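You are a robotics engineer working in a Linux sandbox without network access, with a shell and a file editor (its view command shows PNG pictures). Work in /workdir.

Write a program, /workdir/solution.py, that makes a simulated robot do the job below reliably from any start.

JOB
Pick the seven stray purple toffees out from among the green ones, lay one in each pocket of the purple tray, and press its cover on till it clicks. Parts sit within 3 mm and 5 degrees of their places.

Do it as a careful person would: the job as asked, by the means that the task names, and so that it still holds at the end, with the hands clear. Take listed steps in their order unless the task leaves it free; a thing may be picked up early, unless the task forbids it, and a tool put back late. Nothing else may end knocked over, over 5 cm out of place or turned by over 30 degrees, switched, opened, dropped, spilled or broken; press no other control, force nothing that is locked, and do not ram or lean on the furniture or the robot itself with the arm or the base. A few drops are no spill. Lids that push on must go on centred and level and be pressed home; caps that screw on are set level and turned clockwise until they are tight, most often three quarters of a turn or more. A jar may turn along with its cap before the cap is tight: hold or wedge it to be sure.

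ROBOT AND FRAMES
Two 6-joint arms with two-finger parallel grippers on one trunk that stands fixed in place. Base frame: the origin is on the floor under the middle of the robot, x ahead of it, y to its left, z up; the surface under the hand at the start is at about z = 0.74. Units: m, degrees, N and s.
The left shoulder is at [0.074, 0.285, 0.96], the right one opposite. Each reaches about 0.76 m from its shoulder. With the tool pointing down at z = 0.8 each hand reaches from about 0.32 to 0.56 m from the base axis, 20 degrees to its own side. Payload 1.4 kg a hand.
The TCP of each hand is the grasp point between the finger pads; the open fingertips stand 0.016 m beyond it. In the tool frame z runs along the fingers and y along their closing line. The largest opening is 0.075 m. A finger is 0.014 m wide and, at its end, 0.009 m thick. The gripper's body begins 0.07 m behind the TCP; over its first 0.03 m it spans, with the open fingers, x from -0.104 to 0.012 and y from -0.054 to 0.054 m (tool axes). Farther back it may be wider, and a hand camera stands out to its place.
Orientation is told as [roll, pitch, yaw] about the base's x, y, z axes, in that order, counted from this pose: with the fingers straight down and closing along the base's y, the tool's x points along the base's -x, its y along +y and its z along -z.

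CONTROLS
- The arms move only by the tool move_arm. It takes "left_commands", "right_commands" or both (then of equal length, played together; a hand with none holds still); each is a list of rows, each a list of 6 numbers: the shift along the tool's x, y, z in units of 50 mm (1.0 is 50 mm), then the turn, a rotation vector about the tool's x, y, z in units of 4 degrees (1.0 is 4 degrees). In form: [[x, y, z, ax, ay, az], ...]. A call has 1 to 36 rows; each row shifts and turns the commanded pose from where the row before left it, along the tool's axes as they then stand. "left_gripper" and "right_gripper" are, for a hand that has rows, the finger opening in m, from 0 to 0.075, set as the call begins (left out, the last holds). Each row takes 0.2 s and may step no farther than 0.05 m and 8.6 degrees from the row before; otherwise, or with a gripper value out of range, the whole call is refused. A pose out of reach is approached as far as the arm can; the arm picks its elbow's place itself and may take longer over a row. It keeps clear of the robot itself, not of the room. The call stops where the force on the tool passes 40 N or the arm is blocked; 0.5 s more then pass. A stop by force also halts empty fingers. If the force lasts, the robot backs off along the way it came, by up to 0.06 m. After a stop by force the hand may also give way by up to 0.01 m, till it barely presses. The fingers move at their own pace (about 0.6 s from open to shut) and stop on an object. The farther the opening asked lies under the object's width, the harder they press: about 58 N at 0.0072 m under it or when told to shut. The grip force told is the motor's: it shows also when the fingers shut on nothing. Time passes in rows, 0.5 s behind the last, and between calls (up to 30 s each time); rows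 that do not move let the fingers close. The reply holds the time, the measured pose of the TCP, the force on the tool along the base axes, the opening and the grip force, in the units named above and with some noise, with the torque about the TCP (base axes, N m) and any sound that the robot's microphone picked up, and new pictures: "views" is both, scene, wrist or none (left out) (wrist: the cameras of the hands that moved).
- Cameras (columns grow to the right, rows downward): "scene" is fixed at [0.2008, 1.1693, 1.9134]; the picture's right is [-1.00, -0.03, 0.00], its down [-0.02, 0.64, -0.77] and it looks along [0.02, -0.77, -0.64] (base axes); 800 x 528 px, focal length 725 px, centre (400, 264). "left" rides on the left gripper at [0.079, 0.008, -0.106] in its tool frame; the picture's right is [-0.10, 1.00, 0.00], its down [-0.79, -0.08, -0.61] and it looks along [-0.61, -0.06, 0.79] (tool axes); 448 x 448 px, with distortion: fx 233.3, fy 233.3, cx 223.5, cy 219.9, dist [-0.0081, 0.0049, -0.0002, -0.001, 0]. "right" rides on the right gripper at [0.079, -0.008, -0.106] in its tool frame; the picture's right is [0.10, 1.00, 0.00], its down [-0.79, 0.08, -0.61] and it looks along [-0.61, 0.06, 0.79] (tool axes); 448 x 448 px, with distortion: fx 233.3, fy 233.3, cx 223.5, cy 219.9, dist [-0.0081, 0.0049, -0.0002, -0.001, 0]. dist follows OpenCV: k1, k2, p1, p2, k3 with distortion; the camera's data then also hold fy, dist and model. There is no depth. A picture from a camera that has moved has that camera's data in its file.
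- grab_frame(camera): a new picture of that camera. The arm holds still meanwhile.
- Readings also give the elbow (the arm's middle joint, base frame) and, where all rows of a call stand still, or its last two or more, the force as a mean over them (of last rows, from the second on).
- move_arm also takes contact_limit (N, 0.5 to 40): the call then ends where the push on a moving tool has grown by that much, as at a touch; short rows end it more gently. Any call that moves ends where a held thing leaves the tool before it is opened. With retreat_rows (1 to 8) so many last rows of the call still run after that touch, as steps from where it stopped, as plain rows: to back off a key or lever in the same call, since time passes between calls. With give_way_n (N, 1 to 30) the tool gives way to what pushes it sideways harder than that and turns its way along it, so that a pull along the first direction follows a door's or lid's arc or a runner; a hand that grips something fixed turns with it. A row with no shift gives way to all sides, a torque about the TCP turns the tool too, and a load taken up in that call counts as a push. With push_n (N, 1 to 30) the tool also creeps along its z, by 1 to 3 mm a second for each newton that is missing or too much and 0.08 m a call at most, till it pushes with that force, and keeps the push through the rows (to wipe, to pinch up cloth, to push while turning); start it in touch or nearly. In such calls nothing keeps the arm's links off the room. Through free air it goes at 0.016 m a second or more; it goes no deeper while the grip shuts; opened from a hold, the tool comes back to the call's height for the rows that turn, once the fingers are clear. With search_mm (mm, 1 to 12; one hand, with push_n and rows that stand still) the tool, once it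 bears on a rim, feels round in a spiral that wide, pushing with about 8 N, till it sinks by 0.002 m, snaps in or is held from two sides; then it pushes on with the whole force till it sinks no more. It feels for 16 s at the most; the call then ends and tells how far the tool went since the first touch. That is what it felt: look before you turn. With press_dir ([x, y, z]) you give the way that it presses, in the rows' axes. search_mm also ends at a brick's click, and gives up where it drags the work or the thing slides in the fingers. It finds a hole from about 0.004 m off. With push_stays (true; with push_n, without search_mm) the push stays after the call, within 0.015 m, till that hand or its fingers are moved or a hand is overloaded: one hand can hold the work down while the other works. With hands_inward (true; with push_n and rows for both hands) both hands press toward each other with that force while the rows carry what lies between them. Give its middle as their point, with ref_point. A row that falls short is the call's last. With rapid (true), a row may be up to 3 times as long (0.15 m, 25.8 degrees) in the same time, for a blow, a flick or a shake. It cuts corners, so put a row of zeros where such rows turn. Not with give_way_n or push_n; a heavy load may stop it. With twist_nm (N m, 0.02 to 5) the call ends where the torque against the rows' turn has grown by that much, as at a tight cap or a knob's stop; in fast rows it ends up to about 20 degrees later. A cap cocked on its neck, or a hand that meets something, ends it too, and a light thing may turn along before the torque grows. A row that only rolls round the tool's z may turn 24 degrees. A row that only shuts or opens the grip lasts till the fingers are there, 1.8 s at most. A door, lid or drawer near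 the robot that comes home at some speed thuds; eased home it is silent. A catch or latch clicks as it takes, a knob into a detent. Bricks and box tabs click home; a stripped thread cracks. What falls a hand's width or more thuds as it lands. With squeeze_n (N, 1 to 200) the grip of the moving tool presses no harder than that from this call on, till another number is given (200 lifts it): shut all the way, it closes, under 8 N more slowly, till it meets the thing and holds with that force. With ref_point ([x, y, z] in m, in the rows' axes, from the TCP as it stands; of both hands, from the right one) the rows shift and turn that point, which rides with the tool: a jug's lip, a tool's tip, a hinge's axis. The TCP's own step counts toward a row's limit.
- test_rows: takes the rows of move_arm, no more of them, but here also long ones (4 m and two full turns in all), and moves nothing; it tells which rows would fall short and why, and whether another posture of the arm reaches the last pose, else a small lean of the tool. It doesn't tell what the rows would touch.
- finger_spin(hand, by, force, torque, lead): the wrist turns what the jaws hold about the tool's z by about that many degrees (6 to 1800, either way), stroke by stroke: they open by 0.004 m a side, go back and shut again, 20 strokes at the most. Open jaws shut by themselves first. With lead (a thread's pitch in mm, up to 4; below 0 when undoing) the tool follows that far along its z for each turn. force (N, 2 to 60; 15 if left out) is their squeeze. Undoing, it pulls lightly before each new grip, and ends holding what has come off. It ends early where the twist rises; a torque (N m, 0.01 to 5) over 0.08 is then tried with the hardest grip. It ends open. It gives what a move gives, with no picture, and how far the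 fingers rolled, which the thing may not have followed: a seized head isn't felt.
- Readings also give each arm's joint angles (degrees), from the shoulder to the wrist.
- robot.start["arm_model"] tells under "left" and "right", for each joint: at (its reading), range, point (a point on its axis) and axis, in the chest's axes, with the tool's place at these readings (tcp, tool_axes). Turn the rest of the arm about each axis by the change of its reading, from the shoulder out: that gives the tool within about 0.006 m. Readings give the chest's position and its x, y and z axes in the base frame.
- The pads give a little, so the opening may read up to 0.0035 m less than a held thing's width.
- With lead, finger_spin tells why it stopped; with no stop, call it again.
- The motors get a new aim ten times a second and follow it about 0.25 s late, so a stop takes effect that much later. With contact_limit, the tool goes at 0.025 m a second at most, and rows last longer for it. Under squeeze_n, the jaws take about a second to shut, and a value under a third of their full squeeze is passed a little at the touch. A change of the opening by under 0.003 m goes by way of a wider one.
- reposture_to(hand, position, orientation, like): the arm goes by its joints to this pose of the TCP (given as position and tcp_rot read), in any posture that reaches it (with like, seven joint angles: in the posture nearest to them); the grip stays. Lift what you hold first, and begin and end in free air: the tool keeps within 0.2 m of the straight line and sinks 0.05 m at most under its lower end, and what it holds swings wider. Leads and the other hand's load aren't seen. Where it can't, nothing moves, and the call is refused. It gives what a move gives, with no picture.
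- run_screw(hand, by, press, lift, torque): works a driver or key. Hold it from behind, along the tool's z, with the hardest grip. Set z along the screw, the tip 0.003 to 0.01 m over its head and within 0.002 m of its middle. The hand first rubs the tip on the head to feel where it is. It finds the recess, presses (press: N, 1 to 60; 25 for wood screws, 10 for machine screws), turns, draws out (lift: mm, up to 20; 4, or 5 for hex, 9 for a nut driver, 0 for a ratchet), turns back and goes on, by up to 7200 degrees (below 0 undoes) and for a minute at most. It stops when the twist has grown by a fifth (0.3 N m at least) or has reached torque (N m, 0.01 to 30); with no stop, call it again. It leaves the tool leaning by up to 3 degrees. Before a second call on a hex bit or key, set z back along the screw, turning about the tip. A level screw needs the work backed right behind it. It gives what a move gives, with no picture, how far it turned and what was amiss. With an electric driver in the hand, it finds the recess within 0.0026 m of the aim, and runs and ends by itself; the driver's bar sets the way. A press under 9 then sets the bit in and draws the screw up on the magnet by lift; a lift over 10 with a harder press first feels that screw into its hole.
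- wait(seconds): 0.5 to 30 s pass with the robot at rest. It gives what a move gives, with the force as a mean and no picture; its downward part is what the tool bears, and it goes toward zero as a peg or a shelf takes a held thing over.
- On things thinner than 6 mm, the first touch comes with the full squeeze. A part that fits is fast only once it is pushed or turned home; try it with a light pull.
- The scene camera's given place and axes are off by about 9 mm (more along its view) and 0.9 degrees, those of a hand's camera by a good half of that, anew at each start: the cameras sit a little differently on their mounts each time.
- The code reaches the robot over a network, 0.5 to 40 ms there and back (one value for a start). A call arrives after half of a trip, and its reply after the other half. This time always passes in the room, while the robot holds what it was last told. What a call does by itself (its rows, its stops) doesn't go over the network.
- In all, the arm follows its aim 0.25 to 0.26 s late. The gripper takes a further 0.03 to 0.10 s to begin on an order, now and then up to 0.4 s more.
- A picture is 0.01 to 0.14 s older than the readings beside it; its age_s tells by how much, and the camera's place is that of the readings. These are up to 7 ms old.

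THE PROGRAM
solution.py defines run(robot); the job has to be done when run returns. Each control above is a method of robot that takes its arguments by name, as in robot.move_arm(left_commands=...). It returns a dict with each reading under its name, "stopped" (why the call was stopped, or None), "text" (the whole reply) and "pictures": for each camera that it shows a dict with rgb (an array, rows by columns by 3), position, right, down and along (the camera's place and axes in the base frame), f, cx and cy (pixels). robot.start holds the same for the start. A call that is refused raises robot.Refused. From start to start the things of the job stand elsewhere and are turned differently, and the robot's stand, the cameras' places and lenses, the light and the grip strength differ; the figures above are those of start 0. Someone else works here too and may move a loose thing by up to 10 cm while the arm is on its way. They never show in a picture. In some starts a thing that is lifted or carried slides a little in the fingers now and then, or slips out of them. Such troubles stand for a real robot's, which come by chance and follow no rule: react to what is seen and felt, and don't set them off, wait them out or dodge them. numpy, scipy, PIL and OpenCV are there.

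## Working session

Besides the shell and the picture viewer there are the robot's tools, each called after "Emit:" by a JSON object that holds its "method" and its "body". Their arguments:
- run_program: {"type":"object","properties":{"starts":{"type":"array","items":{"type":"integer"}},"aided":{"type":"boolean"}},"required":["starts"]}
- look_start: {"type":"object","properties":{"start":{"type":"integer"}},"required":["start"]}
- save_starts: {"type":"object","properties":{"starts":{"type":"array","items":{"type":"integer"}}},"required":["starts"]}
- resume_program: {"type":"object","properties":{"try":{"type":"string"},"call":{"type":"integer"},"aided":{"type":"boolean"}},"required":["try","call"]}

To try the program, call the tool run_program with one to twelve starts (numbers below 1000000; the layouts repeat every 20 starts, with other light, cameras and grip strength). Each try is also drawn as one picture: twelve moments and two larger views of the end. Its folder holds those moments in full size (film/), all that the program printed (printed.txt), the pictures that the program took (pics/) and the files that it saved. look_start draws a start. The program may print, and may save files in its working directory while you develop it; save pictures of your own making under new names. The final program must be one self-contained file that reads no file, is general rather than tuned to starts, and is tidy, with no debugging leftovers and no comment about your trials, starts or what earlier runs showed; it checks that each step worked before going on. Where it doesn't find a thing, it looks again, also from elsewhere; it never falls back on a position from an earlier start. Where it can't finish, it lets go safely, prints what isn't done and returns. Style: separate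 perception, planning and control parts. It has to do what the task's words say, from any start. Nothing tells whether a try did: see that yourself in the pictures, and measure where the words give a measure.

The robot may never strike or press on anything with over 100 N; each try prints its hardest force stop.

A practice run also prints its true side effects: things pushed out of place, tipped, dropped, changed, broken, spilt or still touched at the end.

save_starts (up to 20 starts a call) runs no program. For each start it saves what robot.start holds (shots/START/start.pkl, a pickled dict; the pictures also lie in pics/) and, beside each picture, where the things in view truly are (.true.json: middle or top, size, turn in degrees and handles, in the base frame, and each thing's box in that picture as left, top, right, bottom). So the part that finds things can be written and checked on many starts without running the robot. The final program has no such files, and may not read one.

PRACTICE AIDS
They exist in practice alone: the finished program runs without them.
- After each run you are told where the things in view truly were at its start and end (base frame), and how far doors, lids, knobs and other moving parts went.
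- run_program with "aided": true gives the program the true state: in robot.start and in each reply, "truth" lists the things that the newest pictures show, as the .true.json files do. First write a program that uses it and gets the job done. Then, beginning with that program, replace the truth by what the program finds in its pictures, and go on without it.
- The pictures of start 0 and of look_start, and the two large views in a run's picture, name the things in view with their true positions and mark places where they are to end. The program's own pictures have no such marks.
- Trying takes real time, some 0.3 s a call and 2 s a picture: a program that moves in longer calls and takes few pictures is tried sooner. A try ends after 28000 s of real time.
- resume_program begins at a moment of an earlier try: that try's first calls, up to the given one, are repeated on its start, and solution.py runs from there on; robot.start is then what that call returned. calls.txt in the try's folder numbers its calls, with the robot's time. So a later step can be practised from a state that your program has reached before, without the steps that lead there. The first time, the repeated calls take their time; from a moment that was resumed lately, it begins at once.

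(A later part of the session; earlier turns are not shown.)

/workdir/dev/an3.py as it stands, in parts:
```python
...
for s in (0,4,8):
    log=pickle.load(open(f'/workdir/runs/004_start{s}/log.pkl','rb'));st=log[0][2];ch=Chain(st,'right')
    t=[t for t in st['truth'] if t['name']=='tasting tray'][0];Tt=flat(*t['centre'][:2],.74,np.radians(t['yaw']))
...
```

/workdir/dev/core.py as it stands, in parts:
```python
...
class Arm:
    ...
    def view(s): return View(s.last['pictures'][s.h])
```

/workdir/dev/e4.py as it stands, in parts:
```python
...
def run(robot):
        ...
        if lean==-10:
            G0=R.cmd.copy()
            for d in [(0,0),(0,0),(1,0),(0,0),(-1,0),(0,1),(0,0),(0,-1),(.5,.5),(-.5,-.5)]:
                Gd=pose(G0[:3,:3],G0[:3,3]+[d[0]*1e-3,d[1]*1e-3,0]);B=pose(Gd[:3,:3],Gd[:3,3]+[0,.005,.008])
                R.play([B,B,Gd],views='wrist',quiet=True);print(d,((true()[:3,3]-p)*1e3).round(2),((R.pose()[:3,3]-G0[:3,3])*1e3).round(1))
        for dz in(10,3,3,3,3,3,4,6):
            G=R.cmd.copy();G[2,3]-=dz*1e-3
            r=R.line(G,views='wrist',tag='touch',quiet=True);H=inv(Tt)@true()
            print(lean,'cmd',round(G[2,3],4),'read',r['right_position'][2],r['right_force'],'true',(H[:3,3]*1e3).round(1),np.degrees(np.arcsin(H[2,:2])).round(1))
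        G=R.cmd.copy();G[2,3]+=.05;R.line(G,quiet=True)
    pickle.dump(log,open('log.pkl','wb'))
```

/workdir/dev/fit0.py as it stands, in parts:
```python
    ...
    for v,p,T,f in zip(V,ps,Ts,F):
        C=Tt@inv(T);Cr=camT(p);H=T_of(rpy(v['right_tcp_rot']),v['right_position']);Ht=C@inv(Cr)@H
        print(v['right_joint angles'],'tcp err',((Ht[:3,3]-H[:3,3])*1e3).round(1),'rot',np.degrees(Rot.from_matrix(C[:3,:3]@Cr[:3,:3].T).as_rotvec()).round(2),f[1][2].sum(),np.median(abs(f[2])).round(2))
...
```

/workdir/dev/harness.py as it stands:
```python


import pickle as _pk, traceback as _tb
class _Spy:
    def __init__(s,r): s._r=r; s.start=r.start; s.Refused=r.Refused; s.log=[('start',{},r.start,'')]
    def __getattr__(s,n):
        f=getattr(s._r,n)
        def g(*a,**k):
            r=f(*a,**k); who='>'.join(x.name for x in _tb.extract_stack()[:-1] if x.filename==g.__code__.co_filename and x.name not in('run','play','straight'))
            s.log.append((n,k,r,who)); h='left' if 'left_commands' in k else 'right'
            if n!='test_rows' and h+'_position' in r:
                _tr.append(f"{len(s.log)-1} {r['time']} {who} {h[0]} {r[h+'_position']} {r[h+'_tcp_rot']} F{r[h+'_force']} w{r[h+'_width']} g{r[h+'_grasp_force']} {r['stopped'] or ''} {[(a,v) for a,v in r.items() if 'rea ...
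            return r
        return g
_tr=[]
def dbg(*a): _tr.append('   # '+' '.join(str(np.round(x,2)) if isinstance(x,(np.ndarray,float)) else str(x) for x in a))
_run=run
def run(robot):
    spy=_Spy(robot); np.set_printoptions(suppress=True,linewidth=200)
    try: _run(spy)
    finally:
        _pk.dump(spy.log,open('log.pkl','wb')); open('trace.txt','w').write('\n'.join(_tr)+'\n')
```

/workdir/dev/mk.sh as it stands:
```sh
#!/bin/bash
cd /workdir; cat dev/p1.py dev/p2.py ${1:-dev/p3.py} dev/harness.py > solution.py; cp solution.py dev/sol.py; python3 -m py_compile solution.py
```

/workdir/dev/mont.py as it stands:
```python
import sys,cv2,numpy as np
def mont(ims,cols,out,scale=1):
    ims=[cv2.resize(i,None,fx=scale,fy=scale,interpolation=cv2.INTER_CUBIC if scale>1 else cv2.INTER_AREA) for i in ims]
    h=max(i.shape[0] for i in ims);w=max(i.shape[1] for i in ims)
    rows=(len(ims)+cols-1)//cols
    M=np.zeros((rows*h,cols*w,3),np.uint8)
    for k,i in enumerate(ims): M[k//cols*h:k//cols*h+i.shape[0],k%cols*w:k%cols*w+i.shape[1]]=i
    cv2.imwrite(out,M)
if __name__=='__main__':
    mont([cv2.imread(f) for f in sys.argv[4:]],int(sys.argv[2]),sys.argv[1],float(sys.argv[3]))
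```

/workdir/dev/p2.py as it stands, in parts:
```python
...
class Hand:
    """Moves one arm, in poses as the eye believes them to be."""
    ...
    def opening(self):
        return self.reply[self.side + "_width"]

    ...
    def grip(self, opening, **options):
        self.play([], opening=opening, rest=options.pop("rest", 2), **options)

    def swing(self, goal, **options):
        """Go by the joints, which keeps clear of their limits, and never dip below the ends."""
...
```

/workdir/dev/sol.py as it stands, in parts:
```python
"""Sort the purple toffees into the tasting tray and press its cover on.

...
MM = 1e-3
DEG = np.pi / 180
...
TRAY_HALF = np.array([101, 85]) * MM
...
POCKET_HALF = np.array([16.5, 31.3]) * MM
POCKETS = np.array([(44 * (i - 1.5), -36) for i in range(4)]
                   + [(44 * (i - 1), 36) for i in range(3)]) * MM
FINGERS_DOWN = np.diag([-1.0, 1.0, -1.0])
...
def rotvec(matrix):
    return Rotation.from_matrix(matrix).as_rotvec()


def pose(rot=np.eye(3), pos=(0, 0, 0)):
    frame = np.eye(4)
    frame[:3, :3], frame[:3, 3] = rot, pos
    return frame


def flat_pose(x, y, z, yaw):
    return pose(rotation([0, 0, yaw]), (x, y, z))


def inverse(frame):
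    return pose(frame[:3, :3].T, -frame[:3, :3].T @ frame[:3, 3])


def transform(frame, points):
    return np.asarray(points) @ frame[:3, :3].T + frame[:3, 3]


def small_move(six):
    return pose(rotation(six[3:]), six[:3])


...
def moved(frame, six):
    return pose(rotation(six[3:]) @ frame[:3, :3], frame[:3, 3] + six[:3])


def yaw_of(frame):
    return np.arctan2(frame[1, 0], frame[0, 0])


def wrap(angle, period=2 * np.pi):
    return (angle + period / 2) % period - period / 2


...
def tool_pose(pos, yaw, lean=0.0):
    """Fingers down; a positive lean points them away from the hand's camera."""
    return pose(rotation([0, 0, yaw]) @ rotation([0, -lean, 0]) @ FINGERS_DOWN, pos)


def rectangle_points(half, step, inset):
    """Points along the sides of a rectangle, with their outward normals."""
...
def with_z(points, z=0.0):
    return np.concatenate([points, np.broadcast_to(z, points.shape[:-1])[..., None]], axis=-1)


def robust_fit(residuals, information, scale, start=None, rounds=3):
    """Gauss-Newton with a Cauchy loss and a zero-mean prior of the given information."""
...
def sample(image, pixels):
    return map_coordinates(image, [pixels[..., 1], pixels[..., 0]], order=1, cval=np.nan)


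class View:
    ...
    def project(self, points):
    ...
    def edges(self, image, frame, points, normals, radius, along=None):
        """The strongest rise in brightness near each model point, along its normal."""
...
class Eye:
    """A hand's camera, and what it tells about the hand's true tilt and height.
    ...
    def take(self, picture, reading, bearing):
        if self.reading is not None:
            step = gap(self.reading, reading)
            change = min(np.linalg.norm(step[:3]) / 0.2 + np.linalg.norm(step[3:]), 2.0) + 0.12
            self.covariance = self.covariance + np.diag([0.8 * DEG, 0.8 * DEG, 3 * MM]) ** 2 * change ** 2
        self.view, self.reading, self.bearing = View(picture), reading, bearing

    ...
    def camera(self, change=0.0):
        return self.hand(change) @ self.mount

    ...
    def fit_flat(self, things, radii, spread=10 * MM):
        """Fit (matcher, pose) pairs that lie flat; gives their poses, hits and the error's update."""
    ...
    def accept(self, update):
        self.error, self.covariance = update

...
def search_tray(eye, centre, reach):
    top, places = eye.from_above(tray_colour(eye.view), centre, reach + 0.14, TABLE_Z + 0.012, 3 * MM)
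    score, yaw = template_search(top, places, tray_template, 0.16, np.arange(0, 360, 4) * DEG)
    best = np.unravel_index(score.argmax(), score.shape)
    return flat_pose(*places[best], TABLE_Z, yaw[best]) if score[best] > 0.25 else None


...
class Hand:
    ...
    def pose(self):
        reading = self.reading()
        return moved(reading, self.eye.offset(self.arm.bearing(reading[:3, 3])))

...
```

```bash
cd /workdir; cut -c1-170 runs/006_start0/trace.txt | head -75
```

```text
1 3.2 swing l [0.2803, 0.4013, 0.9793] [0.5, 0.4, 0.2] F[1.0, 0.1, -0.7] w0.0752 g0.0  
2 5.0 swing r [0.448, -0.1996, 0.9303] [0.2, -19.7, 0.3] F[-3.6, -1.6, -0.8] w0.0752 g0.1  
   # mount [  78.17   -5.28 -105.98]
3 6.8 swing r [0.2816, -0.2906, 0.9191] [-0.4, 19.8, -0.1] F[-1.9, 0.7, -0.2] w0.0752 g0.0  
   # tray [ 264.32 -292.44  740.  ] -76.57 0.88 [-3.07 -2.73 -3.11]
4 10.2 swing r [0.3106, -0.0295, 0.904] [3.0, 7.5, 50.2] F[-2.5, -1.9, -0.5] w0.041 g0.1  
   # toffee [197.75 100.12 752.  ] 6.67 0.97
   # toffee [229.74 -43.89 752.  ] 2.71 0.81
   # toffee [327.69 -70.31 752.  ] 111.26 1.0
   # toffee [279.35 164.46 752.  ] 3.34 0.97
   # toffee [289.11  63.16 752.  ] 148.47 0.83
   # [-3.44 -3.19 -4.31]
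5 12.6 swing r [0.2301, -0.0425, 0.8175] [5.2, 10.8, 93.2] F[1.6, 3.2, 0.0] w0.041 g0.0  
   # hover [-1.35  4.33  3.46 -0.11 -0.64  0.21] 0.94 [-3.06 -3.4  -5.98]
6 13.3 go r [0.2292, -0.0369, 0.7911] [4.8, 10.4, 93.5] F[0.2, 1.1, 1.4] w0.041 g0.0  
   # hover [-1.18 -1.85 -1.82 -0.87 -0.38 -0.4 ] 0.92 [-2.8  -3.61 -6.31]
7 14.1 nudge r [0.2284, -0.0398, 0.7879] [4.5, 11.5, 92.7] F[-2.4, -4.2, -0.3] w0.041 g0.0  
   # hover [-0.76  0.57  1.59  0.02 -0.31  0.35] 0.92 [-2.51 -3.59 -6.51]
8 15.0 nudge r [0.2274, -0.0389, 0.7883] [4.1, 11.7, 93.2] F[-0.7, -1.5, -0.2] w0.041 g0.0  
   # hover [-0.    0.09  1.24  0.12 -0.05 -0.1 ] 0.92 [-2.32 -3.6  -6.56]
9 15.9 nudge r [0.2281, -0.0379, 0.7742] [4.1, 11.6, 93.2] F[-1.5, -2.0, 1.9] w0.041 g0.1  
   # down [-0.33 -1.21 -2.57  0.01 -0.32 -0.11] 0.89 [-2.09 -3.46 -6.65]
10 16.7 nudge r [0.2268, -0.0402, 0.7708] [3.9, 11.6, 93.1] F[0.4, 1.2, 0.2] w0.041 g0.1  
   # down [ 0.63  0.97  1.06 -0.   -0.34 -0.14] 0.89 [-1.9  -3.34 -6.88]
11 19.4 grip r [0.2272, -0.0402, 0.7699] [3.6, 11.6, 92.7] F[0.0, 1.1, -0.5] w0.0305 g15.9  
   # held [-0.19  0.24 10.7 ] [-0.97 -0.88  1.35 -0.27 -0.71  0.32] 0.86
12 20.7 nudge r [0.2272, -0.0411, 0.8358] [3.7, 11.9, 92.8] F[0.4, -0.8, -2.5] w0.0305 g16.3  
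   # held [-0.1  0.2 10.6] [-0.93 -0.95  1.46 -0.45 -0.72  0.21] 0.89
13 23.9 swing r [0.2903, -0.2412, 0.8428] [2.6, 13.4, 14.2] F[4.4, 0.6, -1.0] w0.0305 g15.8  
   # held [-0.21  0.25 10.69] [-0.98 -0.86  1.35 -0.7  -0.92  0.28] 0.86
   # place [ 1.23 -0.53 -3.1   1.56 -1.42 -0.08] 0.76 [-2.47 -2.36 -2.42]
14 25.0 go r [0.2917, -0.241, 0.7866] [3.6, 11.5, 14.1] F[0.9, 0.6, 1.5] w0.0305 g16.1  
   # held [ 1.54 -0.24  7.51] [-0.47 -2.03  4.79 -2.89 -2.23  0.59] 0.97
   # place [-0.1  -0.62 -5.78  2.06 -1.64 -0.26] 0.56 [-2.61 -2.32 -1.85]
15 25.8 nudge r [0.2916, -0.2418, 0.7734] [5.3, 9.6, 14.4] F[0.1, 0.2, -0.3] w0.0305 g16.7  
   # held [ 3.53 -0.75  3.26] [ 0.07 -3.25  9.31 -7.18 -3.04  1.51] 0.81
   # place [ 1.2   0.63 -3.94  1.84 -4.33 -1.26] 0.5 [-2.6  -2.14 -1.64]
16 26.7 nudge r [0.292, -0.2417, 0.7722] [5.7, 6.5, 13.6] F[1.1, 2.1, 6.6] w0.0305 g15.8  
   # held [ 4.1  -0.88  2.17] [ 0.21 -3.62 10.49 -8.09 -3.49  1.75] 0.81
   # place [ 1.94  1.12 -4.88  1.42 -2.45 -0.75] 0.5 [-2.61 -1.85 -0.54]
17 27.5 nudge r [0.2917, -0.2416, 0.7721] [6.2, 4.6, 13.0] F[-0.1, 0.3, 7.0] w0.0305 g15.8  
   # held [ 3.9  -1.01  2.28] [ 0.35 -3.44 10.34 -8.53 -2.82  1.78] 0.72
   # place [ 1.95  1.38 -4.85 -0.2  -1.44 -0.2 ] 0.49 [-2.45 -1.71 -0.32]
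18 28.3 nudge r [0.2916, -0.2415, 0.7718] [6.1, 3.9, 12.9] F[1.4, -0.4, 10.3] w0.0305 g16.4  
   # held [ 4.16 -1.08  1.93] [ 0.42 -3.64 10.73 -8.99 -2.48  1.75] 0.75
   # place [ 2.28  1.58 -5.04 -0.57 -1.32 -0.1 ] 0.5 [-2.37 -1.67 -0.15]
19 29.6 nudge r [0.2915, -0.2411, 0.7716] [5.5, 3.8, 12.9] F[-0.3, 0.2, 14.0] w0.0305 g17.1  
   # held [ 3.16 -0.5   4.4 ] [-0.19 -3.09  8.13 -5.89 -3.79  1.15] 0.72
   # place [ 1.78  0.55 -2.54  0.49  2.18  0.73] 0.5 [-2.33 -1.65 -0.17]
20 30.5 nudge r [0.292, -0.2415, 0.7718] [5.7, 5.4, 12.9] F[-3.4, 0.6, 14.0] w0.0305 g17.4  
   # held [ 4.   -0.98  2.29] [ 0.31 -3.54 10.34 -8.17 -3.19  1.84] 0.72
   # place [ 1.82  1.2  -4.57  0.78 -1.62 -0.11] 0.5 [-2.51 -1.75 -0.31]
21 31.3 nudge r [0.292, -0.2409, 0.7716] [5.7, 5.0, 13.0] F[0.0, 0.8, 19.3] w0.0305 g17.1  
   # held [ 4.07 -1.01  1.99] [ 0.35 -3.56 10.65 -8.8  -3.14  1.79] 0.75
   # place [ 1.97  1.27 -4.74  0.83 -1.86 -0.07] 0.5 [-2.55 -1.73 -0.2 ]
22 32.1 nudge r [0.2918, -0.2415, 0.7713] [5.8, 3.7, 12.9] F[-2.5, 0.1, 24.1] w0.0305 g17.0  
   # held [ 2.95 -0.45  4.64] [-0.23 -2.91  7.86 -6.03 -3.97  1.07] 0.72
   # place [ 1.6   0.47 -2.21  0.59  2.17  0.8 ] 0.5 [-2.55 -1.67  0.05]
23 33.0 nudge r [0.2923, -0.2415, 0.7717] [6.4, 5.3, 13.0] F[-2.4, 0.9, 24.4] w0.0304 g17.1  
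24 33.7 nudge r [0.2923, -0.2415, 0.7716] [6.3, 5.4, 13.0] F[-2.5, -0.6, 26.5] w0.0305 g17.6  
   # held [1.27 0.06 8.21] [-0.77 -1.89  4.05 -1.56 -5.01  0.02] 0.92
   # place [ 0.56 -0.52 -6.96  0.44  4.98  2.  ] 0.51 [-2.55 -1.7  -0.04]
25 34.6 nudge r [0.2918, -0.2415, 0.7711] [6.4, 5.5, 13.0] F[-3.0, 0.1, 30.5] w0.0305 g17.2  
   # held [0.74 0.17 8.87] [-0.89 -1.47  3.3  -1.24 -5.34 -0.06] 0.89
   # place [ 0.22 -0.82 -6.21  0.68  5.32  2.11] 0.51 [-2.63 -1.76  0.41]
26 35.4 nudge r [0.2906, -0.2415, 0.7692] [6.4, 6.1, 13.0] F[-2.8, 0.0, 33.0] w0.0304 g17.0  
   # held [0.69 0.17 8.98] [-0.88 -1.45  3.19 -1.17 -5.34 -0.08] 0.86
   # place [ 0.06 -0.91 -5.96  0.83  5.05  2.14] 0.5 [-2.73 -1.99  2.16]
27 36.6 grip r [0.2906, -0.2389, 0.7705] [7.2, 6.1, 13.0] F[-2.0, 1.0, 32.4] w0.0369 g0.0  
   # held [ 0.34 -2.54 12.61] [ 1.8  -1.72 -0.46 -5.28 -5.8   1.27] 0.69
   # place [-0.34 -1.95 -2.7   1.38  0.99  0.68] 0.51 [-2.63 -1.95  1.64]
28 37.8 nudge r [0.3, -0.2373, 0.7834] [7.3, 3.0, 13.3] F[2.0, 0.3, 0.4] w0.0376 g0.1  
29 39.2 swing r [0.2642, -0.2919, 0.8481] [3.1, 26.7, 1.8] F[-4.1, -0.5, 0.5] w0.0376 g0.0  
30 41.8 swing r [0.3103, -0.0284, 0.8989] [2.8, 6.6, 50.1] F[-3.1, -4.4, -1.0] w0.0414 g0.0  
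   # toffee [327.17 -71.03 752.  ] 111.2 1.0
```

```bash
cd /workdir; cat > dev/show.py <<'EOF'
import sys,pickle,cv2,numpy as np
from mont import mont
run=sys.argv[1];ids=[int(a) for a in sys.argv[2].split(',')];cols=int(sys.argv[3]);sc=float(sys.argv[4])
box=[int(a) for a in sys.argv[5].split(',')] if len(sys.argv)>5 else [0,0,448,448]
L=pickle.load(open(f'/workdir/runs/{run}/log.pkl','rb'));ims=[]
for i in ids:
    for c,p in L[i][2].get('pictures',{}).items():
        im=((p['rgb'][box[1]:box[3],box[0]:box[2],::-1]/255.)**.7*255).astype('uint8');im=cv2.resize(im,None,fx=sc,fy=sc,interpolation=cv2.INTER_CUBIC if sc>1 else cv2.INTER_AREA)
        cv2.putText(im,str(i),(3,16),0,.6,(0,255,255),2);ims.append(im)
mont(ims,cols,'/workdir/tmp/a.png')
EOF
cd dev; python3 show.py 006_start0 11,13,14,15,18,27 3 3 135,95,305,255; grep -v '^   # held' ../runs/006_start0/trace.txt | tail -n +72 | cut -c1-150 | awk 'NR>18' | head -40
```

```text
45 59.8 nudge r [0.2997, -0.2867, 0.7695] [2.9, 0.4, 16.1] F[-1.5, 0.9, 15.2] w0.0306 g17.9  
   # place [ 6.6   1.63 -6.75  3.49 -4.86 -0.21] 0.53 [-2.34 -1.91  0.53]
46 60.6 nudge r [0.2994, -0.2873, 0.7693] [4.4, -2.4, 15.4] F[-2.0, 2.2, 26.6] w0.0305 g16.8  
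   # place [ 6.72  2.23 -7.17  1.92 -3.34  0.11] 0.51 [-2.39 -1.76  1.46]
47 61.4 nudge r [0.2993, -0.2874, 0.7694] [4.9, -3.7, 15.2] F[-2.1, 2.2, 32.6] w0.0305 g17.1  
   # place [ 6.81  2.5  -7.    0.81 -2.51  0.43] 0.51 [-2.37 -1.64  1.63]
48 62.4 nudge r [0.2944, -0.2895, 0.7735] [4.3, -2.3, 15.1] F[1.7, -0.3, 1.4] w0.0306 g17.0 stopped in row 1 (right hand): the force on the tool passe
   # place [ 11.81   5.   -10.48   1.67  -4.65   0.71] 0.53 [-2.18 -1.74  0.45]
49 63.2 nudge r [0.3003, -0.2869, 0.7701] [4.6, -4.6, 15.3] F[-0.2, 0.5, 14.6] w0.0305 g16.7  
50 64.0 nudge r [0.3002, -0.287, 0.77] [4.6, -4.6, 15.3] F[-0.7, 0.4, 18.7] w0.0305 g16.4  
   # place [  5.71   2.49 -16.61   0.74  -1.75   0.12] 0.5 [-2.26 -1.72  1.19]
51 64.8 nudge r [0.3002, -0.287, 0.7699] [4.5, -4.6, 15.3] F[-2.0, 0.1, 22.8] w0.0305 g16.9  
   # place [  5.81   2.37 -16.7    0.63  -1.73  -0.12] 0.5 [-2.2  -1.7   1.29]
52 65.7 nudge r [0.3001, -0.2871, 0.7698] [4.5, -4.6, 15.3] F[-3.1, -0.1, 25.1] w0.0305 g16.9  
   # place [  5.83   1.86 -16.59   0.41  -1.9   -1.08] 0.49 [-2.18 -1.69  1.35]
53 66.9 grip r [0.2995, -0.2845, 0.7704] [5.4, -4.9, 15.1] F[-2.3, 0.9, 27.0] w0.037 g0.1  
   # place [  4.9    0.26 -14.31  -2.09   2.29  -0.72] 0.49 [-2.24 -1.64  1.29]
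54 68.1 nudge r [0.3057, -0.2844, 0.7966] [4.9, -7.3, 15.4] F[0.1, 0.9, -3.1] w0.0375 g0.1  
55 69.9 swing r [0.2663, -0.2913, 0.843] [4.2, 25.1, 2.3] F[1.7, 0.2, -1.4] w0.0375 g0.1  
56 72.5 swing r [0.311, -0.0305, 0.8988] [2.2, 4.9, 50.2] F[-5.3, -5.9, -0.9] w0.0414 g0.2  
   # toffee [196.33  99.53 752.  ] 6.62 1.0
   # toffee [287.72  61.53 752.  ] 148.17 0.86
   # toffee [278.02 162.28 752.  ] 3.28 0.86
   # [-2.49 -2.63 -5.25]
57 75.0 swing r [0.211, 0.0942, 0.8304] [1.9, 9.1, 92.3] F[2.0, 3.8, -1.2] w0.0414 g0.0  [('right hand out of reach, approached as far as the arm can'
   # hover [-13.65  10.14  -7.17  -2.17   1.24   2.94] 0.42 [-2.53 -2.36 -8.26]
58 75.8 go r [0.212, 0.0938, 0.8295] [1.9, 9.2, 92.4] F[-2.3, -7.3, -0.3] w0.0414 g0.1  [('right hand out of reach, approached as far as the arm can',
   # hover [ -8.4   10.88 -37.26  -2.87   0.82   4.13] 0.89 [-1.87 -2.99 -9.26]
59 76.6 nudge r [0.212, 0.094, 0.8297] [1.9, 9.1, 92.4] F[-1.6, -1.5, -0.2] w0.0414 g0.1  [('right hand out of reach, approached as far as the arm can
   # hover [ -8.69  11.38 -37.05  -3.23   0.57   4.16] 0.89 [-1.56 -3.16 -9.68]
60 77.4 nudge r [0.212, 0.094, 0.8297] [1.9, 9.1, 92.4] F[-0.3, -1.9, 0.0] w0.0414 g0.1  [('right hand out of reach, approached as far as the arm can'
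   # hover [ -8.75  11.47 -36.88  -3.37   0.49   4.14] 0.83 [-1.44 -3.26 -9.85]
61 78.2 nudge r [0.212, 0.094, 0.8297] [1.9, 9.1, 92.4] F[-0.3, -2.1, 0.1] w0.0414 g0.0  [('right hand out of reach, approached as far as the arm can'
   # down [ -8.94  11.55 -54.77  -3.45   0.35   4.16] 0.86 [-1.28 -3.3  -9.96]
62 79.0 nudge r [0.212, 0.094, 0.8297] [1.9, 9.1, 92.4] F[0.1, -2.4, 0.2] w0.0414 g0.1  [('right hand out of reach, approached as far as the arm can',
   # down [ -9.03  11.5  -54.64  -3.5    0.25   4.14] 0.92 [ -1.18  -3.31 -10.09]
63 83.2 grip r [0.2126, 0.0927, 0.8262] [2.0, 9.8, 92.6] F[-0.3, 1.1, 0.0] w0.0003 g3.6  
64 84.4 nudge r [0.212, 0.0916, 0.867] [2.1, 10.0, 92.7] F[-2.7, -4.2, -0.8] w0.0003 g3.8  [('right hand out of reach, approached as far as the arm ca
65 88.3 swing r [0.3084, -0.3356, 0.9066] [2.2, 9.9, 12.7] F[-1.0, 0.2, 1.0] w0.0003 g3.5  
   # place [ -3.67  -2.47 -12.56   0.9   -1.87   2.31] 0.81 [-2.19 -2.8  -0.63]
```

View /workdir/tmp/a.png

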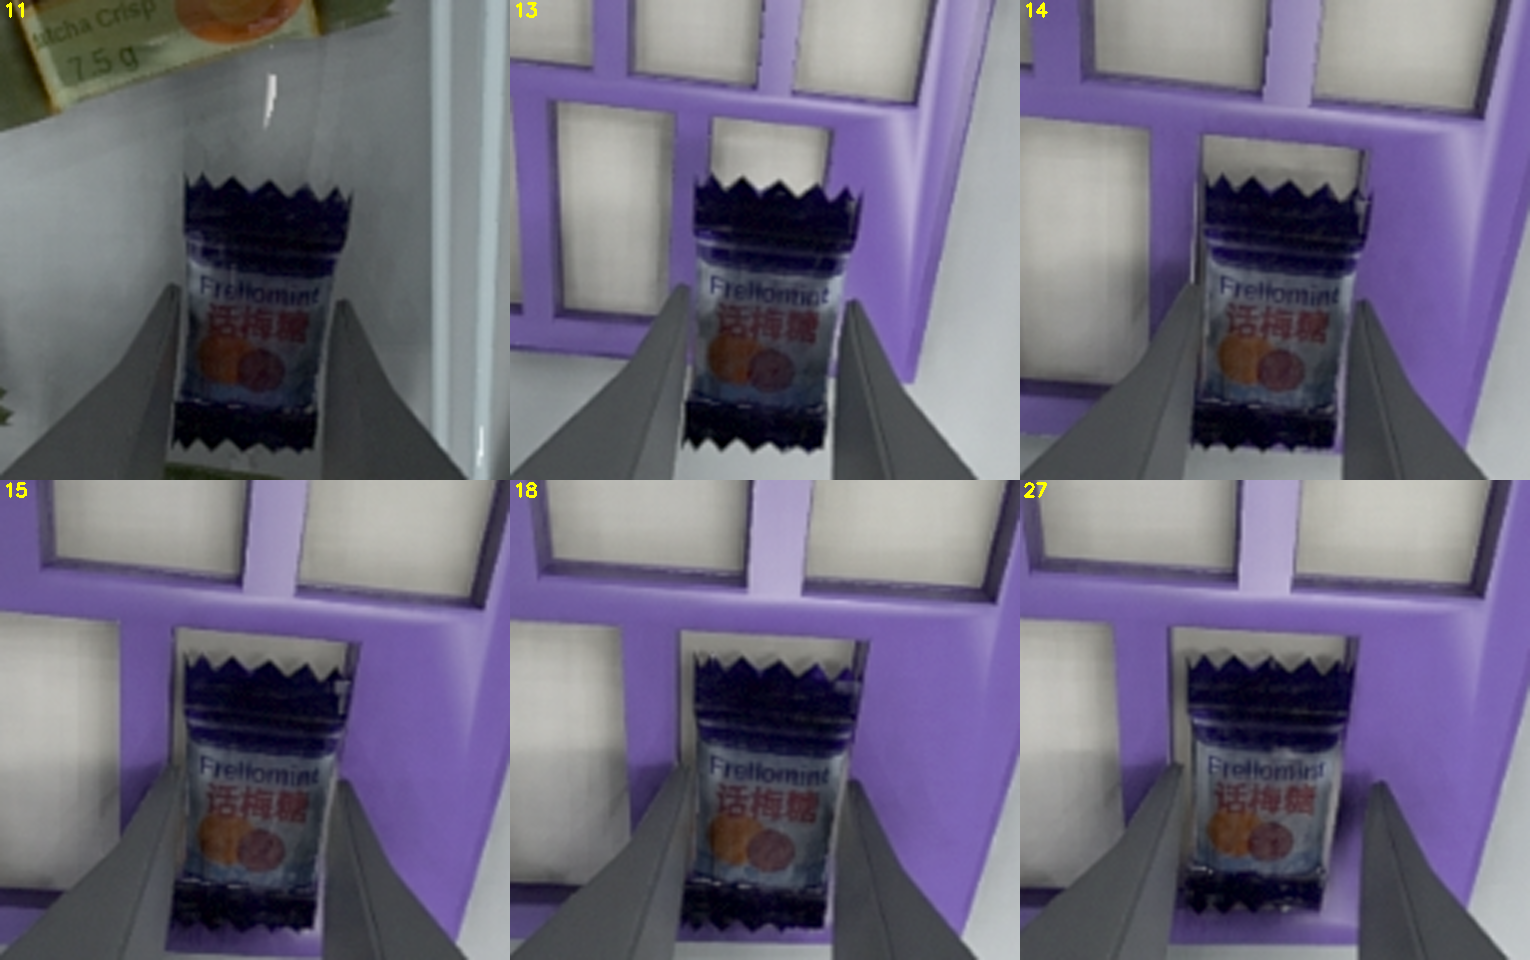

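```bash
cd /workdir
cat > dev/an6.py <<'EOF'
from sol import *
import pickle
from scipy.optimize import least_squares
from mont import mont
np.set_printoptions(precision=2,suppress=True,linewidth=170)
def model(g,eye):
    wf,lf,zf,wr,lr,pitch,row,zfl,px,py=g[:10]*MM
    p,n=rectangle_points(POCKET_HALF,5*MM,6*MM);C=POCKETS*[pitch/.044,row/.036]
    F=(C[:,None]+p/POCKET_HALF*[wf,lf]).reshape(-1,2);R=(C[:,None]+p/POCKET_HALF*[wr,lr]).reshape(-1,2);n=np.tile(n,(7,1))
    width=((R-eye[:2])*n).sum(1)/(eye[2]-.014)-((F-eye[:2])*n).sum(1)/(eye[2]-zf)
    o,m=rectangle_points(TRAY_HALF,5*MM,12*MM);h=(o*m).sum(1);hp=np.abs(m)@[px,py];d=m@eye[:2]
    top=(hp-d)/(eye[2]-.014)>(h-d)/(eye[2]-zfl)
    zo=np.where(d>h,0,np.where(top,.014,zfl));o=o+m*np.where(top&(d<=h),hp-h,0)[:,None]
    return with_z(F,zf),with_z(R,.014),with_z(n),width*233,with_z(o,zo),with_z(m)
for s in(0,4,8):
  log=pickle.load(open(f'/workdir/runs/004_start{s}/log.pkl','rb'));st=log[0][2]
  t=[t for t in st['truth'] if t['name']=='tasting tray'][0];Tt=flat_pose(*t['centre'][:2],.74,t['yaw']*DEG)
  D=[]
  for tag,k,r,C in log:
    if tag!='cal':continue
    e=Eye();rd=pose(Rotation.from_euler('xyz',r['right_tcp_rot'],degrees=True).as_matrix()@FINGERS_DOWN,r['right_position'])
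    e.take(r['pictures']['right'],rd,0);e.mount=inverse(rd)@e.view.pose
    T=search_tray(e,Tt[:2,3],.03)
    if T is None or abs(wrap(yaw_of(T)-yaw_of(Tt)))>.3:continue
    (T,),h,u=e.fit_flat([(match_tray,T)],(10,6,4,3,2.5));e.accept(u)
    if h[0].mean()>.4:D.append([e.view,inverse(e.camera())@T])
  g=np.array([16.5,31.3,8.7,16.8,32,44,36,7,95.7,80,0,0.])
  for it in range(4):
    M=[]
    for v,T in D:
        F,R,n,w,O,m=model(g,inverse(T)[:3,3]);ms=[]
        for P,N,img,sel,kind in[(F,-n,v.green,w>2,0),(R,-n,v.green,w<-1,1),(R,n,v.blue,w>3,2),(O,m,v.green,True,3)]:
            q,nn,rise=v.edges(img,T,P,N,4 if it<2 else 2.5);ok=(rise>.1)&sel
            if kind!=2:ok&=(sample(v.purple,q-2.5*nn)>.2)&(sample(v.purple,q+2.5*nn)<.15)&(sample(v.green,q+2.5*nn)>.4)
            else:ok&=sample(v.purple,q+2*nn)>.2
            ms.append((q[ok],nn[ok],ok))
        M.append(ms)
    def res(x,split=False):
        o=[[],[],[],[]]
        for k,((v,T),ms) in enumerate(zip(D,M)):
            F,R,n,w,O,m=model(x,inverse(T)[:3,3]);TT=T@small_move(x[12+6*k:18+6*k]*1e-3)
            for j,(P,(q,nn,ok)) in enumerate(zip((F,R,R,O),ms)):o[j].append(((v.project(transform(TT,P[ok]))-q)*nn).sum(1)+x[10+(j==2)])
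        o=[np.concatenate(a) for a in o]
        return o if split else np.r_[np.concatenate(o),x[11]*20]
    x,_=robust_fit(res,np.eye(12+6*len(D))*1e-4,.5,np.r_[g,np.zeros(6*len(D))],3);g=x[:12]
    if it==3:print(s,len(D),g,[(len(a),round(np.median(abs(a)),2)) for a in res(x,True)])
    for k,d in enumerate(D):d[1]=d[1]@small_move(x[12+6*k:18+6*k]*1e-3)
EOF
cd dev; time python3 an6.py; python3 show.py 006_start0 29,55 2 3 100,40,350,260
```

```text
0 12 [16.46 31.22  6.52 17.68 32.35 44.22 36.11  4.84 94.22 78.35  0.11 -0.41] [(1178, np.float64(0.11)), (259, np.float64(0.15)), (879, np.float64(0.17)), (1082, np.float64(0.1))]
4 12 [16.41 31.22  7.4  17.7  32.28 44.31 36.14  5.38 94.57 78.74  0.22 -0.31] [(1198, np.float64(0.15)), (236, np.float64(0.17)), (866, np.float64(0.15)), (914, np.float64(0.1))]
8 12 [16.44 31.2   6.46 17.72 32.37 44.21 36.12  4.8  94.2  78.32  0.09 -0.48] [(1238, np.float64(0.1)), (234, np.float64(0.14)), (895, np.float64(0.18)), (961, np.float64(0.08))]
real	1m1.053s
user	1m4.130s
sys	0m0.384s
```

View /workdir/tmp/a.png

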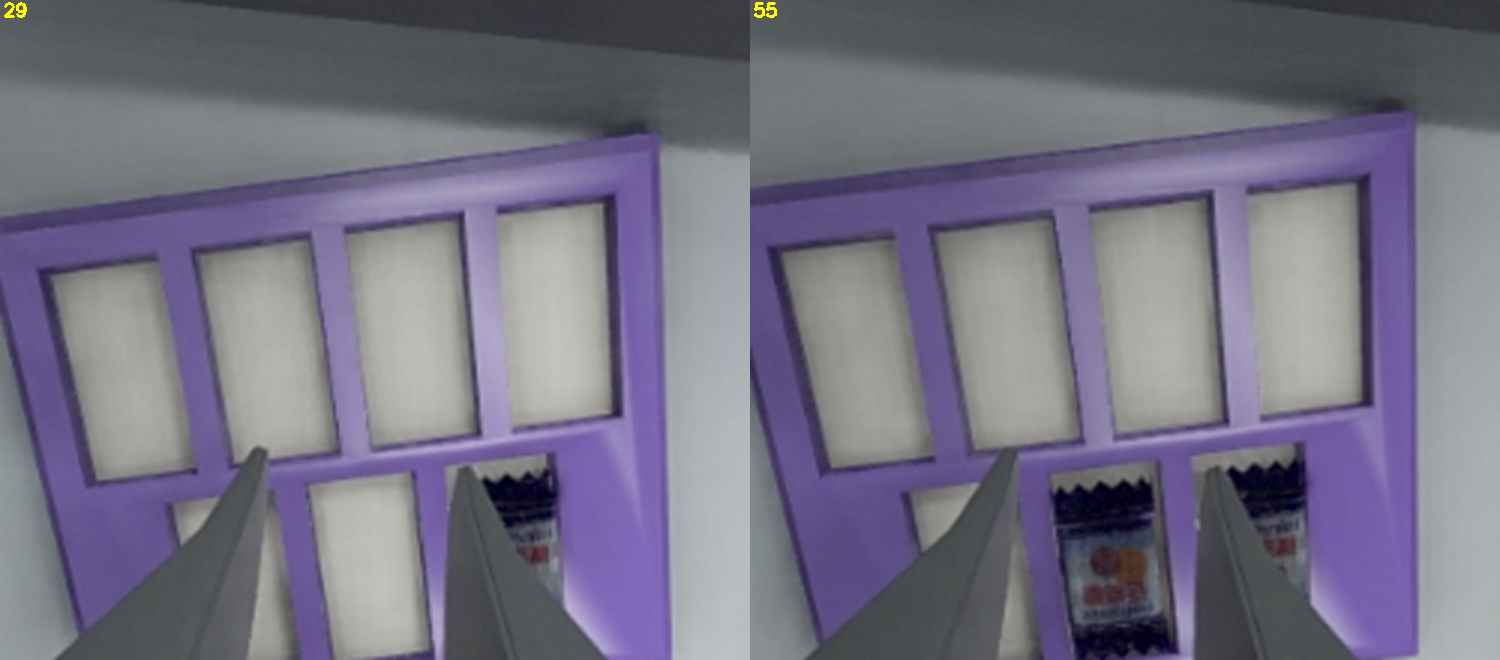

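```bash
cd /workdir
grep '^57 ' runs/006_start0/trace.txt | cut -c100-500
cat > dev/e6.py <<'EOF'

def run(robot):
    L,R=Hand(robot,'left'),Hand(robot,'right')
    home={L:tool_pose((.28,.4,.98),0),R:tool_pose((.3,-.35,.96),0)}
    L.swing(home[L],look=False)
    def ok(H,G):
        s=inverse(H.command)@G
        r=robot.test_rows(**{H.side+'_commands':[np.r_[s[:3,3]/.05,rotvec(s[:3,:3])/(4*DEG)].tolist()]})
        return 'every row' in r['text'],r
    def edge(H,y,yaw,lean,side,z=.765):
        lo,hi=.15,.25
        for i in range(6):
            x=(lo+hi)/2;G=tool_pose((x,y,z),yaw*DEG,lean*DEG);G=moved(G,np.r_[0,0,0,0,side*DEG,0])
            if ok(H,G)[0]:hi=x
            else:lo=x
        return round(hi*1e3)
    for H,y,yaw in[(R,-.03,85),(R,.11,88),(L,.11,-92),(L,-.03,-95)]:
        if H is L:R.swing(home[R],look=False)
        for w in(.041,.075) if y<0 and H is R else (.041,):
            H.swing(tool_pose((.26,y,.82),yaw*DEG),look=False,opening=w)
            print(H.side,y,yaw,w,{(lean,side):edge(H,y,yaw,lean,side) for lean,side in[(0,0),(-10,0),(-10,6),(-10,12)]})
        H.swing(tool_pose((.3,y,.9),yaw*DEG/2),look=False)
    L.swing(home[L],look=False)
    R.swing(tool_pose((.27,-.3,.83),0,-10*DEG),look=False,opening=.031)
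    for y in(-.23,-.36):print('pocket',y,{(yaw,lean):edge(R,y,yaw,lean,0,.769) for yaw,lean in[(0,0),(0,-5),(0,-10),(0,-14),(13,-10),(-13,-10)]})
    print(ok(R,tool_pose((.16,-.3,.77),0))[1])
EOF
dev/mk.sh dev/e6.py
```

```text
and out of reach, approached as far as the arm can', "row 7 (row 7: the arm would meet the robot's body; short by 0.02 m and 5.0 degrees)")]
```

Emit:
{"method": "run_program", "body": {"starts": [8]}}

```text
start 8: the program ran to its end; ended at 40 s after 207 calls; force stops 0; side effects: none; picture: runs/007_start8/film.png
truly, at the start (base frame, m): tasting tray middle [0.25, -0.301, 0.747], turned -80.0 degrees; purple toffee middle [0.303, 0.105, 0.752], turned 172.0 degrees; purple toffee middle [0.297, -0.041, 0.752], turned 168.0 degrees; purple toffee middle [0.397, 0.145, 0.752], turned -11.0 degrees; purple toffee middle [0.382, 0.046, 0.752], turned 134.0 degrees; purple toffee middle [0.385, -0.092, 0.752], turned -83.0 degrees; purple toffee middle [0.464, 0.099, 0.752], turned 9.0 degrees; purple toffee middle [0.479, -0.014, 0.752], turned -177.0 degrees; tray cover middle [0.513, -0.289, 0.765], turned 28.0 degrees; green toffee middle [0.304, 0.054, 0.752], turned 77.0 degrees; green toffee middle [0.317, 0.004, 0.752], turned -106.0 degrees; green toffee middle [0.378, 0.098, 0.752], turned -96.0 degrees; low sweet bin middle [0.39, 0.025, 0.765], turned -90.0 degrees; green toffee middle [0.4, -0.003, 0.752], turned 93.0 degrees; green toffee middle [0.388, -0.039, 0.752], turned -87.0 degrees; green toffee middle [0.319, 0.16, 0.752], turned -89.0 degrees
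truly, at the end (base frame, m): tasting tray middle [0.25, -0.301, 0.747], turned -80.0 degrees; purple toffee middle [0.303, 0.105, 0.752], turned 172.0 degrees; purple toffee middle [0.297, -0.041, 0.752], turned 168.0 degrees; purple toffee middle [0.397, 0.145, 0.752], turned -11.0 degrees; purple toffee middle [0.382, 0.046, 0.752], turned 134.0 degrees; purple toffee middle [0.385, -0.092, 0.752], turned -83.0 degrees; purple toffee middle [0.464, 0.099, 0.752], turned 9.0 degrees; purple toffee middle [0.479, -0.014, 0.752], turned -177.0 degrees; tray cover middle [0.513, -0.289, 0.765], turned 28.0 degrees; stand post middle [0.293, 0.375, 0.795], turned -90.0 degrees; lollipop sign middle [0.385, 0.34, 0.807], turned -90.0 degrees; stand post middle [0.293, 0.305, 0.795], turned -90.0 degrees; green toffee middle [0.304, -0.105, 0.752], turned 99.0 degrees; parts holder middle [0.338, 0.34, 0.75], turned -90.0 degrees; stand base middle [0.318, 0.565, 0.753], turned -90.0 degrees; green toffee middle [0.47, -0.111, 0.752], turned -94.0 degrees
right -0.03 85 0.041 {(0, 0): 213, (-10, 0): 211, (-10, 6): 203, (-10, 12): 198}
right -0.03 85 0.075 {(0, 0): 227, (-10, 0): 227, (-10, 6): 220, (-10, 12): 216}
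right 0.11 88 0.041 {(0, 0): 214, (-10, 0): 214, (-10, 6): 206, (-10, 12): 200}
left 0.11 -92 0.041 {(0, 0): 217, (-10, 0): 219, (-10, 6): 211, (-10, 12): 205}
left -0.03 -95 0.041 {(0, 0): 219, (-10, 0): 220, (-10, 6): 214, (-10, 12): 211}
pocket -0.23 {(0, 0): 192, (0, -5): 177, (0, -10): 167, (0, -14): 166, (13, -10): 173, (-13, -10): 173}
pocket -0.36 {(0, 0): 194, (0, -5): 178, (0, -10): 167, (0, -14): 166, (13, -10): 173, (-13, -10): 175}
{'stopped': None, 'text': "right hand would fall short: row 1 (row 1: the arm would meet the robot's body; short by 0.055 m and 4.0 degrees; no clear posture reaches the last pose from here; it does with the tool turned by [0.0, 30.0, 0.0] degrees about the base axes)", 'right hand would fall short': "row 1 (row 1: the arm would meet the robot's body; short by 0.055 m and 4.0 degrees; no clear posture reaches the last pose from here; it does with the tool turned by [0.0, 30.0, 0.0] degrees about the base axes)", 'pictures': {}}
```

```bash
cd /workdir
python3 - <<'EOF'
s=open('dev/e6.py').read()
s=s[:s.index("    for H,y,yaw in")]+'''    for w in(.046,):
      for yaw in(87,77,67,57,45):
        R.swing(tool_pose((.26,.1,.82),yaw*DEG),look=False,opening=w)
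        print(yaw,w,{(lean,side):edge(R,.11,yaw,lean,side) for lean,side in[(0,0),(-10,0),(10,0),(0,8),(-10,8),(0,16),(-10,16),(0,24)]})
    R.swing(tool_pose((.26,.1,.82),87*DEG),look=False,opening=.041)
    print('z',{z:edge(R,.11,87,0,0,z) for z in(.76,.77,.78,.79,.80,.81,.82,.84)})
'''
s=s.replace("G=moved(G,np.r_[0,0,0,0,side*DEG,0])","G=moved(G,np.r_[0,0,0,side*DEG*np.cos(yaw*DEG),side*DEG*np.sin(yaw*DEG),0])").replace("lo,hi=.15,.25","lo,hi=.16,.224").replace('range(6)','range(5)')
open('dev/e7.py','w').write(s)
EOF
dev/mk.sh dev/e7.py
```

```text
(no output)
```

Emit:
{"method": "run_program", "body": {"starts": [8]}}

```text
start 8: the program ran to its end; ended at 21 s after 247 calls; force stops 0; side effects: none; picture: runs/008_start8/film.png
truly, at the start (base frame, m): tasting tray middle [0.25, -0.301, 0.747], turned -80.0 degrees; purple toffee middle [0.303, 0.105, 0.752], turned 172.0 degrees; purple toffee middle [0.297, -0.041, 0.752], turned 168.0 degrees; purple toffee middle [0.397, 0.145, 0.752], turned -11.0 degrees; purple toffee middle [0.382, 0.046, 0.752], turned 134.0 degrees; purple toffee middle [0.385, -0.092, 0.752], turned -83.0 degrees; purple toffee middle [0.464, 0.099, 0.752], turned 9.0 degrees; purple toffee middle [0.479, -0.014, 0.752], turned -177.0 degrees; tray cover middle [0.513, -0.289, 0.765], turned 28.0 degrees; green toffee middle [0.304, 0.054, 0.752], turned 77.0 degrees; green toffee middle [0.317, 0.004, 0.752], turned -106.0 degrees; green toffee middle [0.378, 0.098, 0.752], turned -96.0 degrees; low sweet bin middle [0.39, 0.025, 0.765], turned -90.0 degrees; green toffee middle [0.4, -0.003, 0.752], turned 93.0 degrees; green toffee middle [0.388, -0.039, 0.752], turned -87.0 degrees; green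 toffee middle [0.319, 0.16, 0.752], turned -89.0 degrees
truly, at the end (base frame, m): tasting tray middle [0.25, -0.301, 0.747], turned -80.0 degrees; purple toffee middle [0.303, 0.105, 0.752], turned 172.0 degrees; purple toffee middle [0.297, -0.041, 0.752], turned 168.0 degrees; purple toffee middle [0.397, 0.145, 0.752], turned -11.0 degrees; purple toffee middle [0.382, 0.046, 0.752], turned 134.0 degrees; purple toffee middle [0.385, -0.092, 0.752], turned -83.0 degrees; purple toffee middle [0.464, 0.099, 0.752], turned 9.0 degrees; purple toffee middle [0.479, -0.014, 0.752], turned -177.0 degrees; tray cover middle [0.513, -0.289, 0.765], turned 28.0 degrees; green toffee middle [0.304, 0.054, 0.752], turned 77.0 degrees; green toffee middle [0.319, 0.16, 0.752], turned -89.0 degrees; green toffee middle [0.317, 0.004, 0.752], turned -106.0 degrees; green toffee middle [0.378, 0.098, 0.752], turned -96.0 degrees; low sweet bin middle [0.39, 0.025, 0.765], turned -90.0 degrees; stand post middle [0.293, 0.375, 0.795], turned -90.0 degrees; green toffee middle [0.4, -0.003, 0.752], turned 93.0 degrees
87 0.046 {(0, 0): 214, (-10, 0): 214, (10, 0): 214, (0, 8): 204, (-10, 8): 204, (0, 16): 198, (-10, 16): 224, (0, 24): 196}
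77 0.046 {(0, 0): 212, (-10, 0): 210, (10, 0): 214, (0, 8): 204, (-10, 8): 204, (0, 16): 200, (-10, 16): 198, (0, 24): 196}
67 0.046 {(0, 0): 212, (-10, 0): 208, (10, 0): 216, (0, 8): 204, (-10, 8): 202, (0, 16): 198, (-10, 16): 198, (0, 24): 196}
57 0.046 {(0, 0): 208, (-10, 0): 204, (10, 0): 220, (0, 8): 202, (-10, 8): 198, (0, 16): 196, (-10, 16): 194, (0, 24): 194}
45 0.046 {(0, 0): 202, (-10, 0): 196, (10, 0): 224, (0, 8): 198, (-10, 8): 194, (0, 16): 194, (-10, 16): 190, (0, 24): 192}
z {0.76: 214, 0.77: 212, 0.78: 212, 0.79: 212, 0.8: 210, 0.81: 208, 0.82: 208, 0.84: 200}
```

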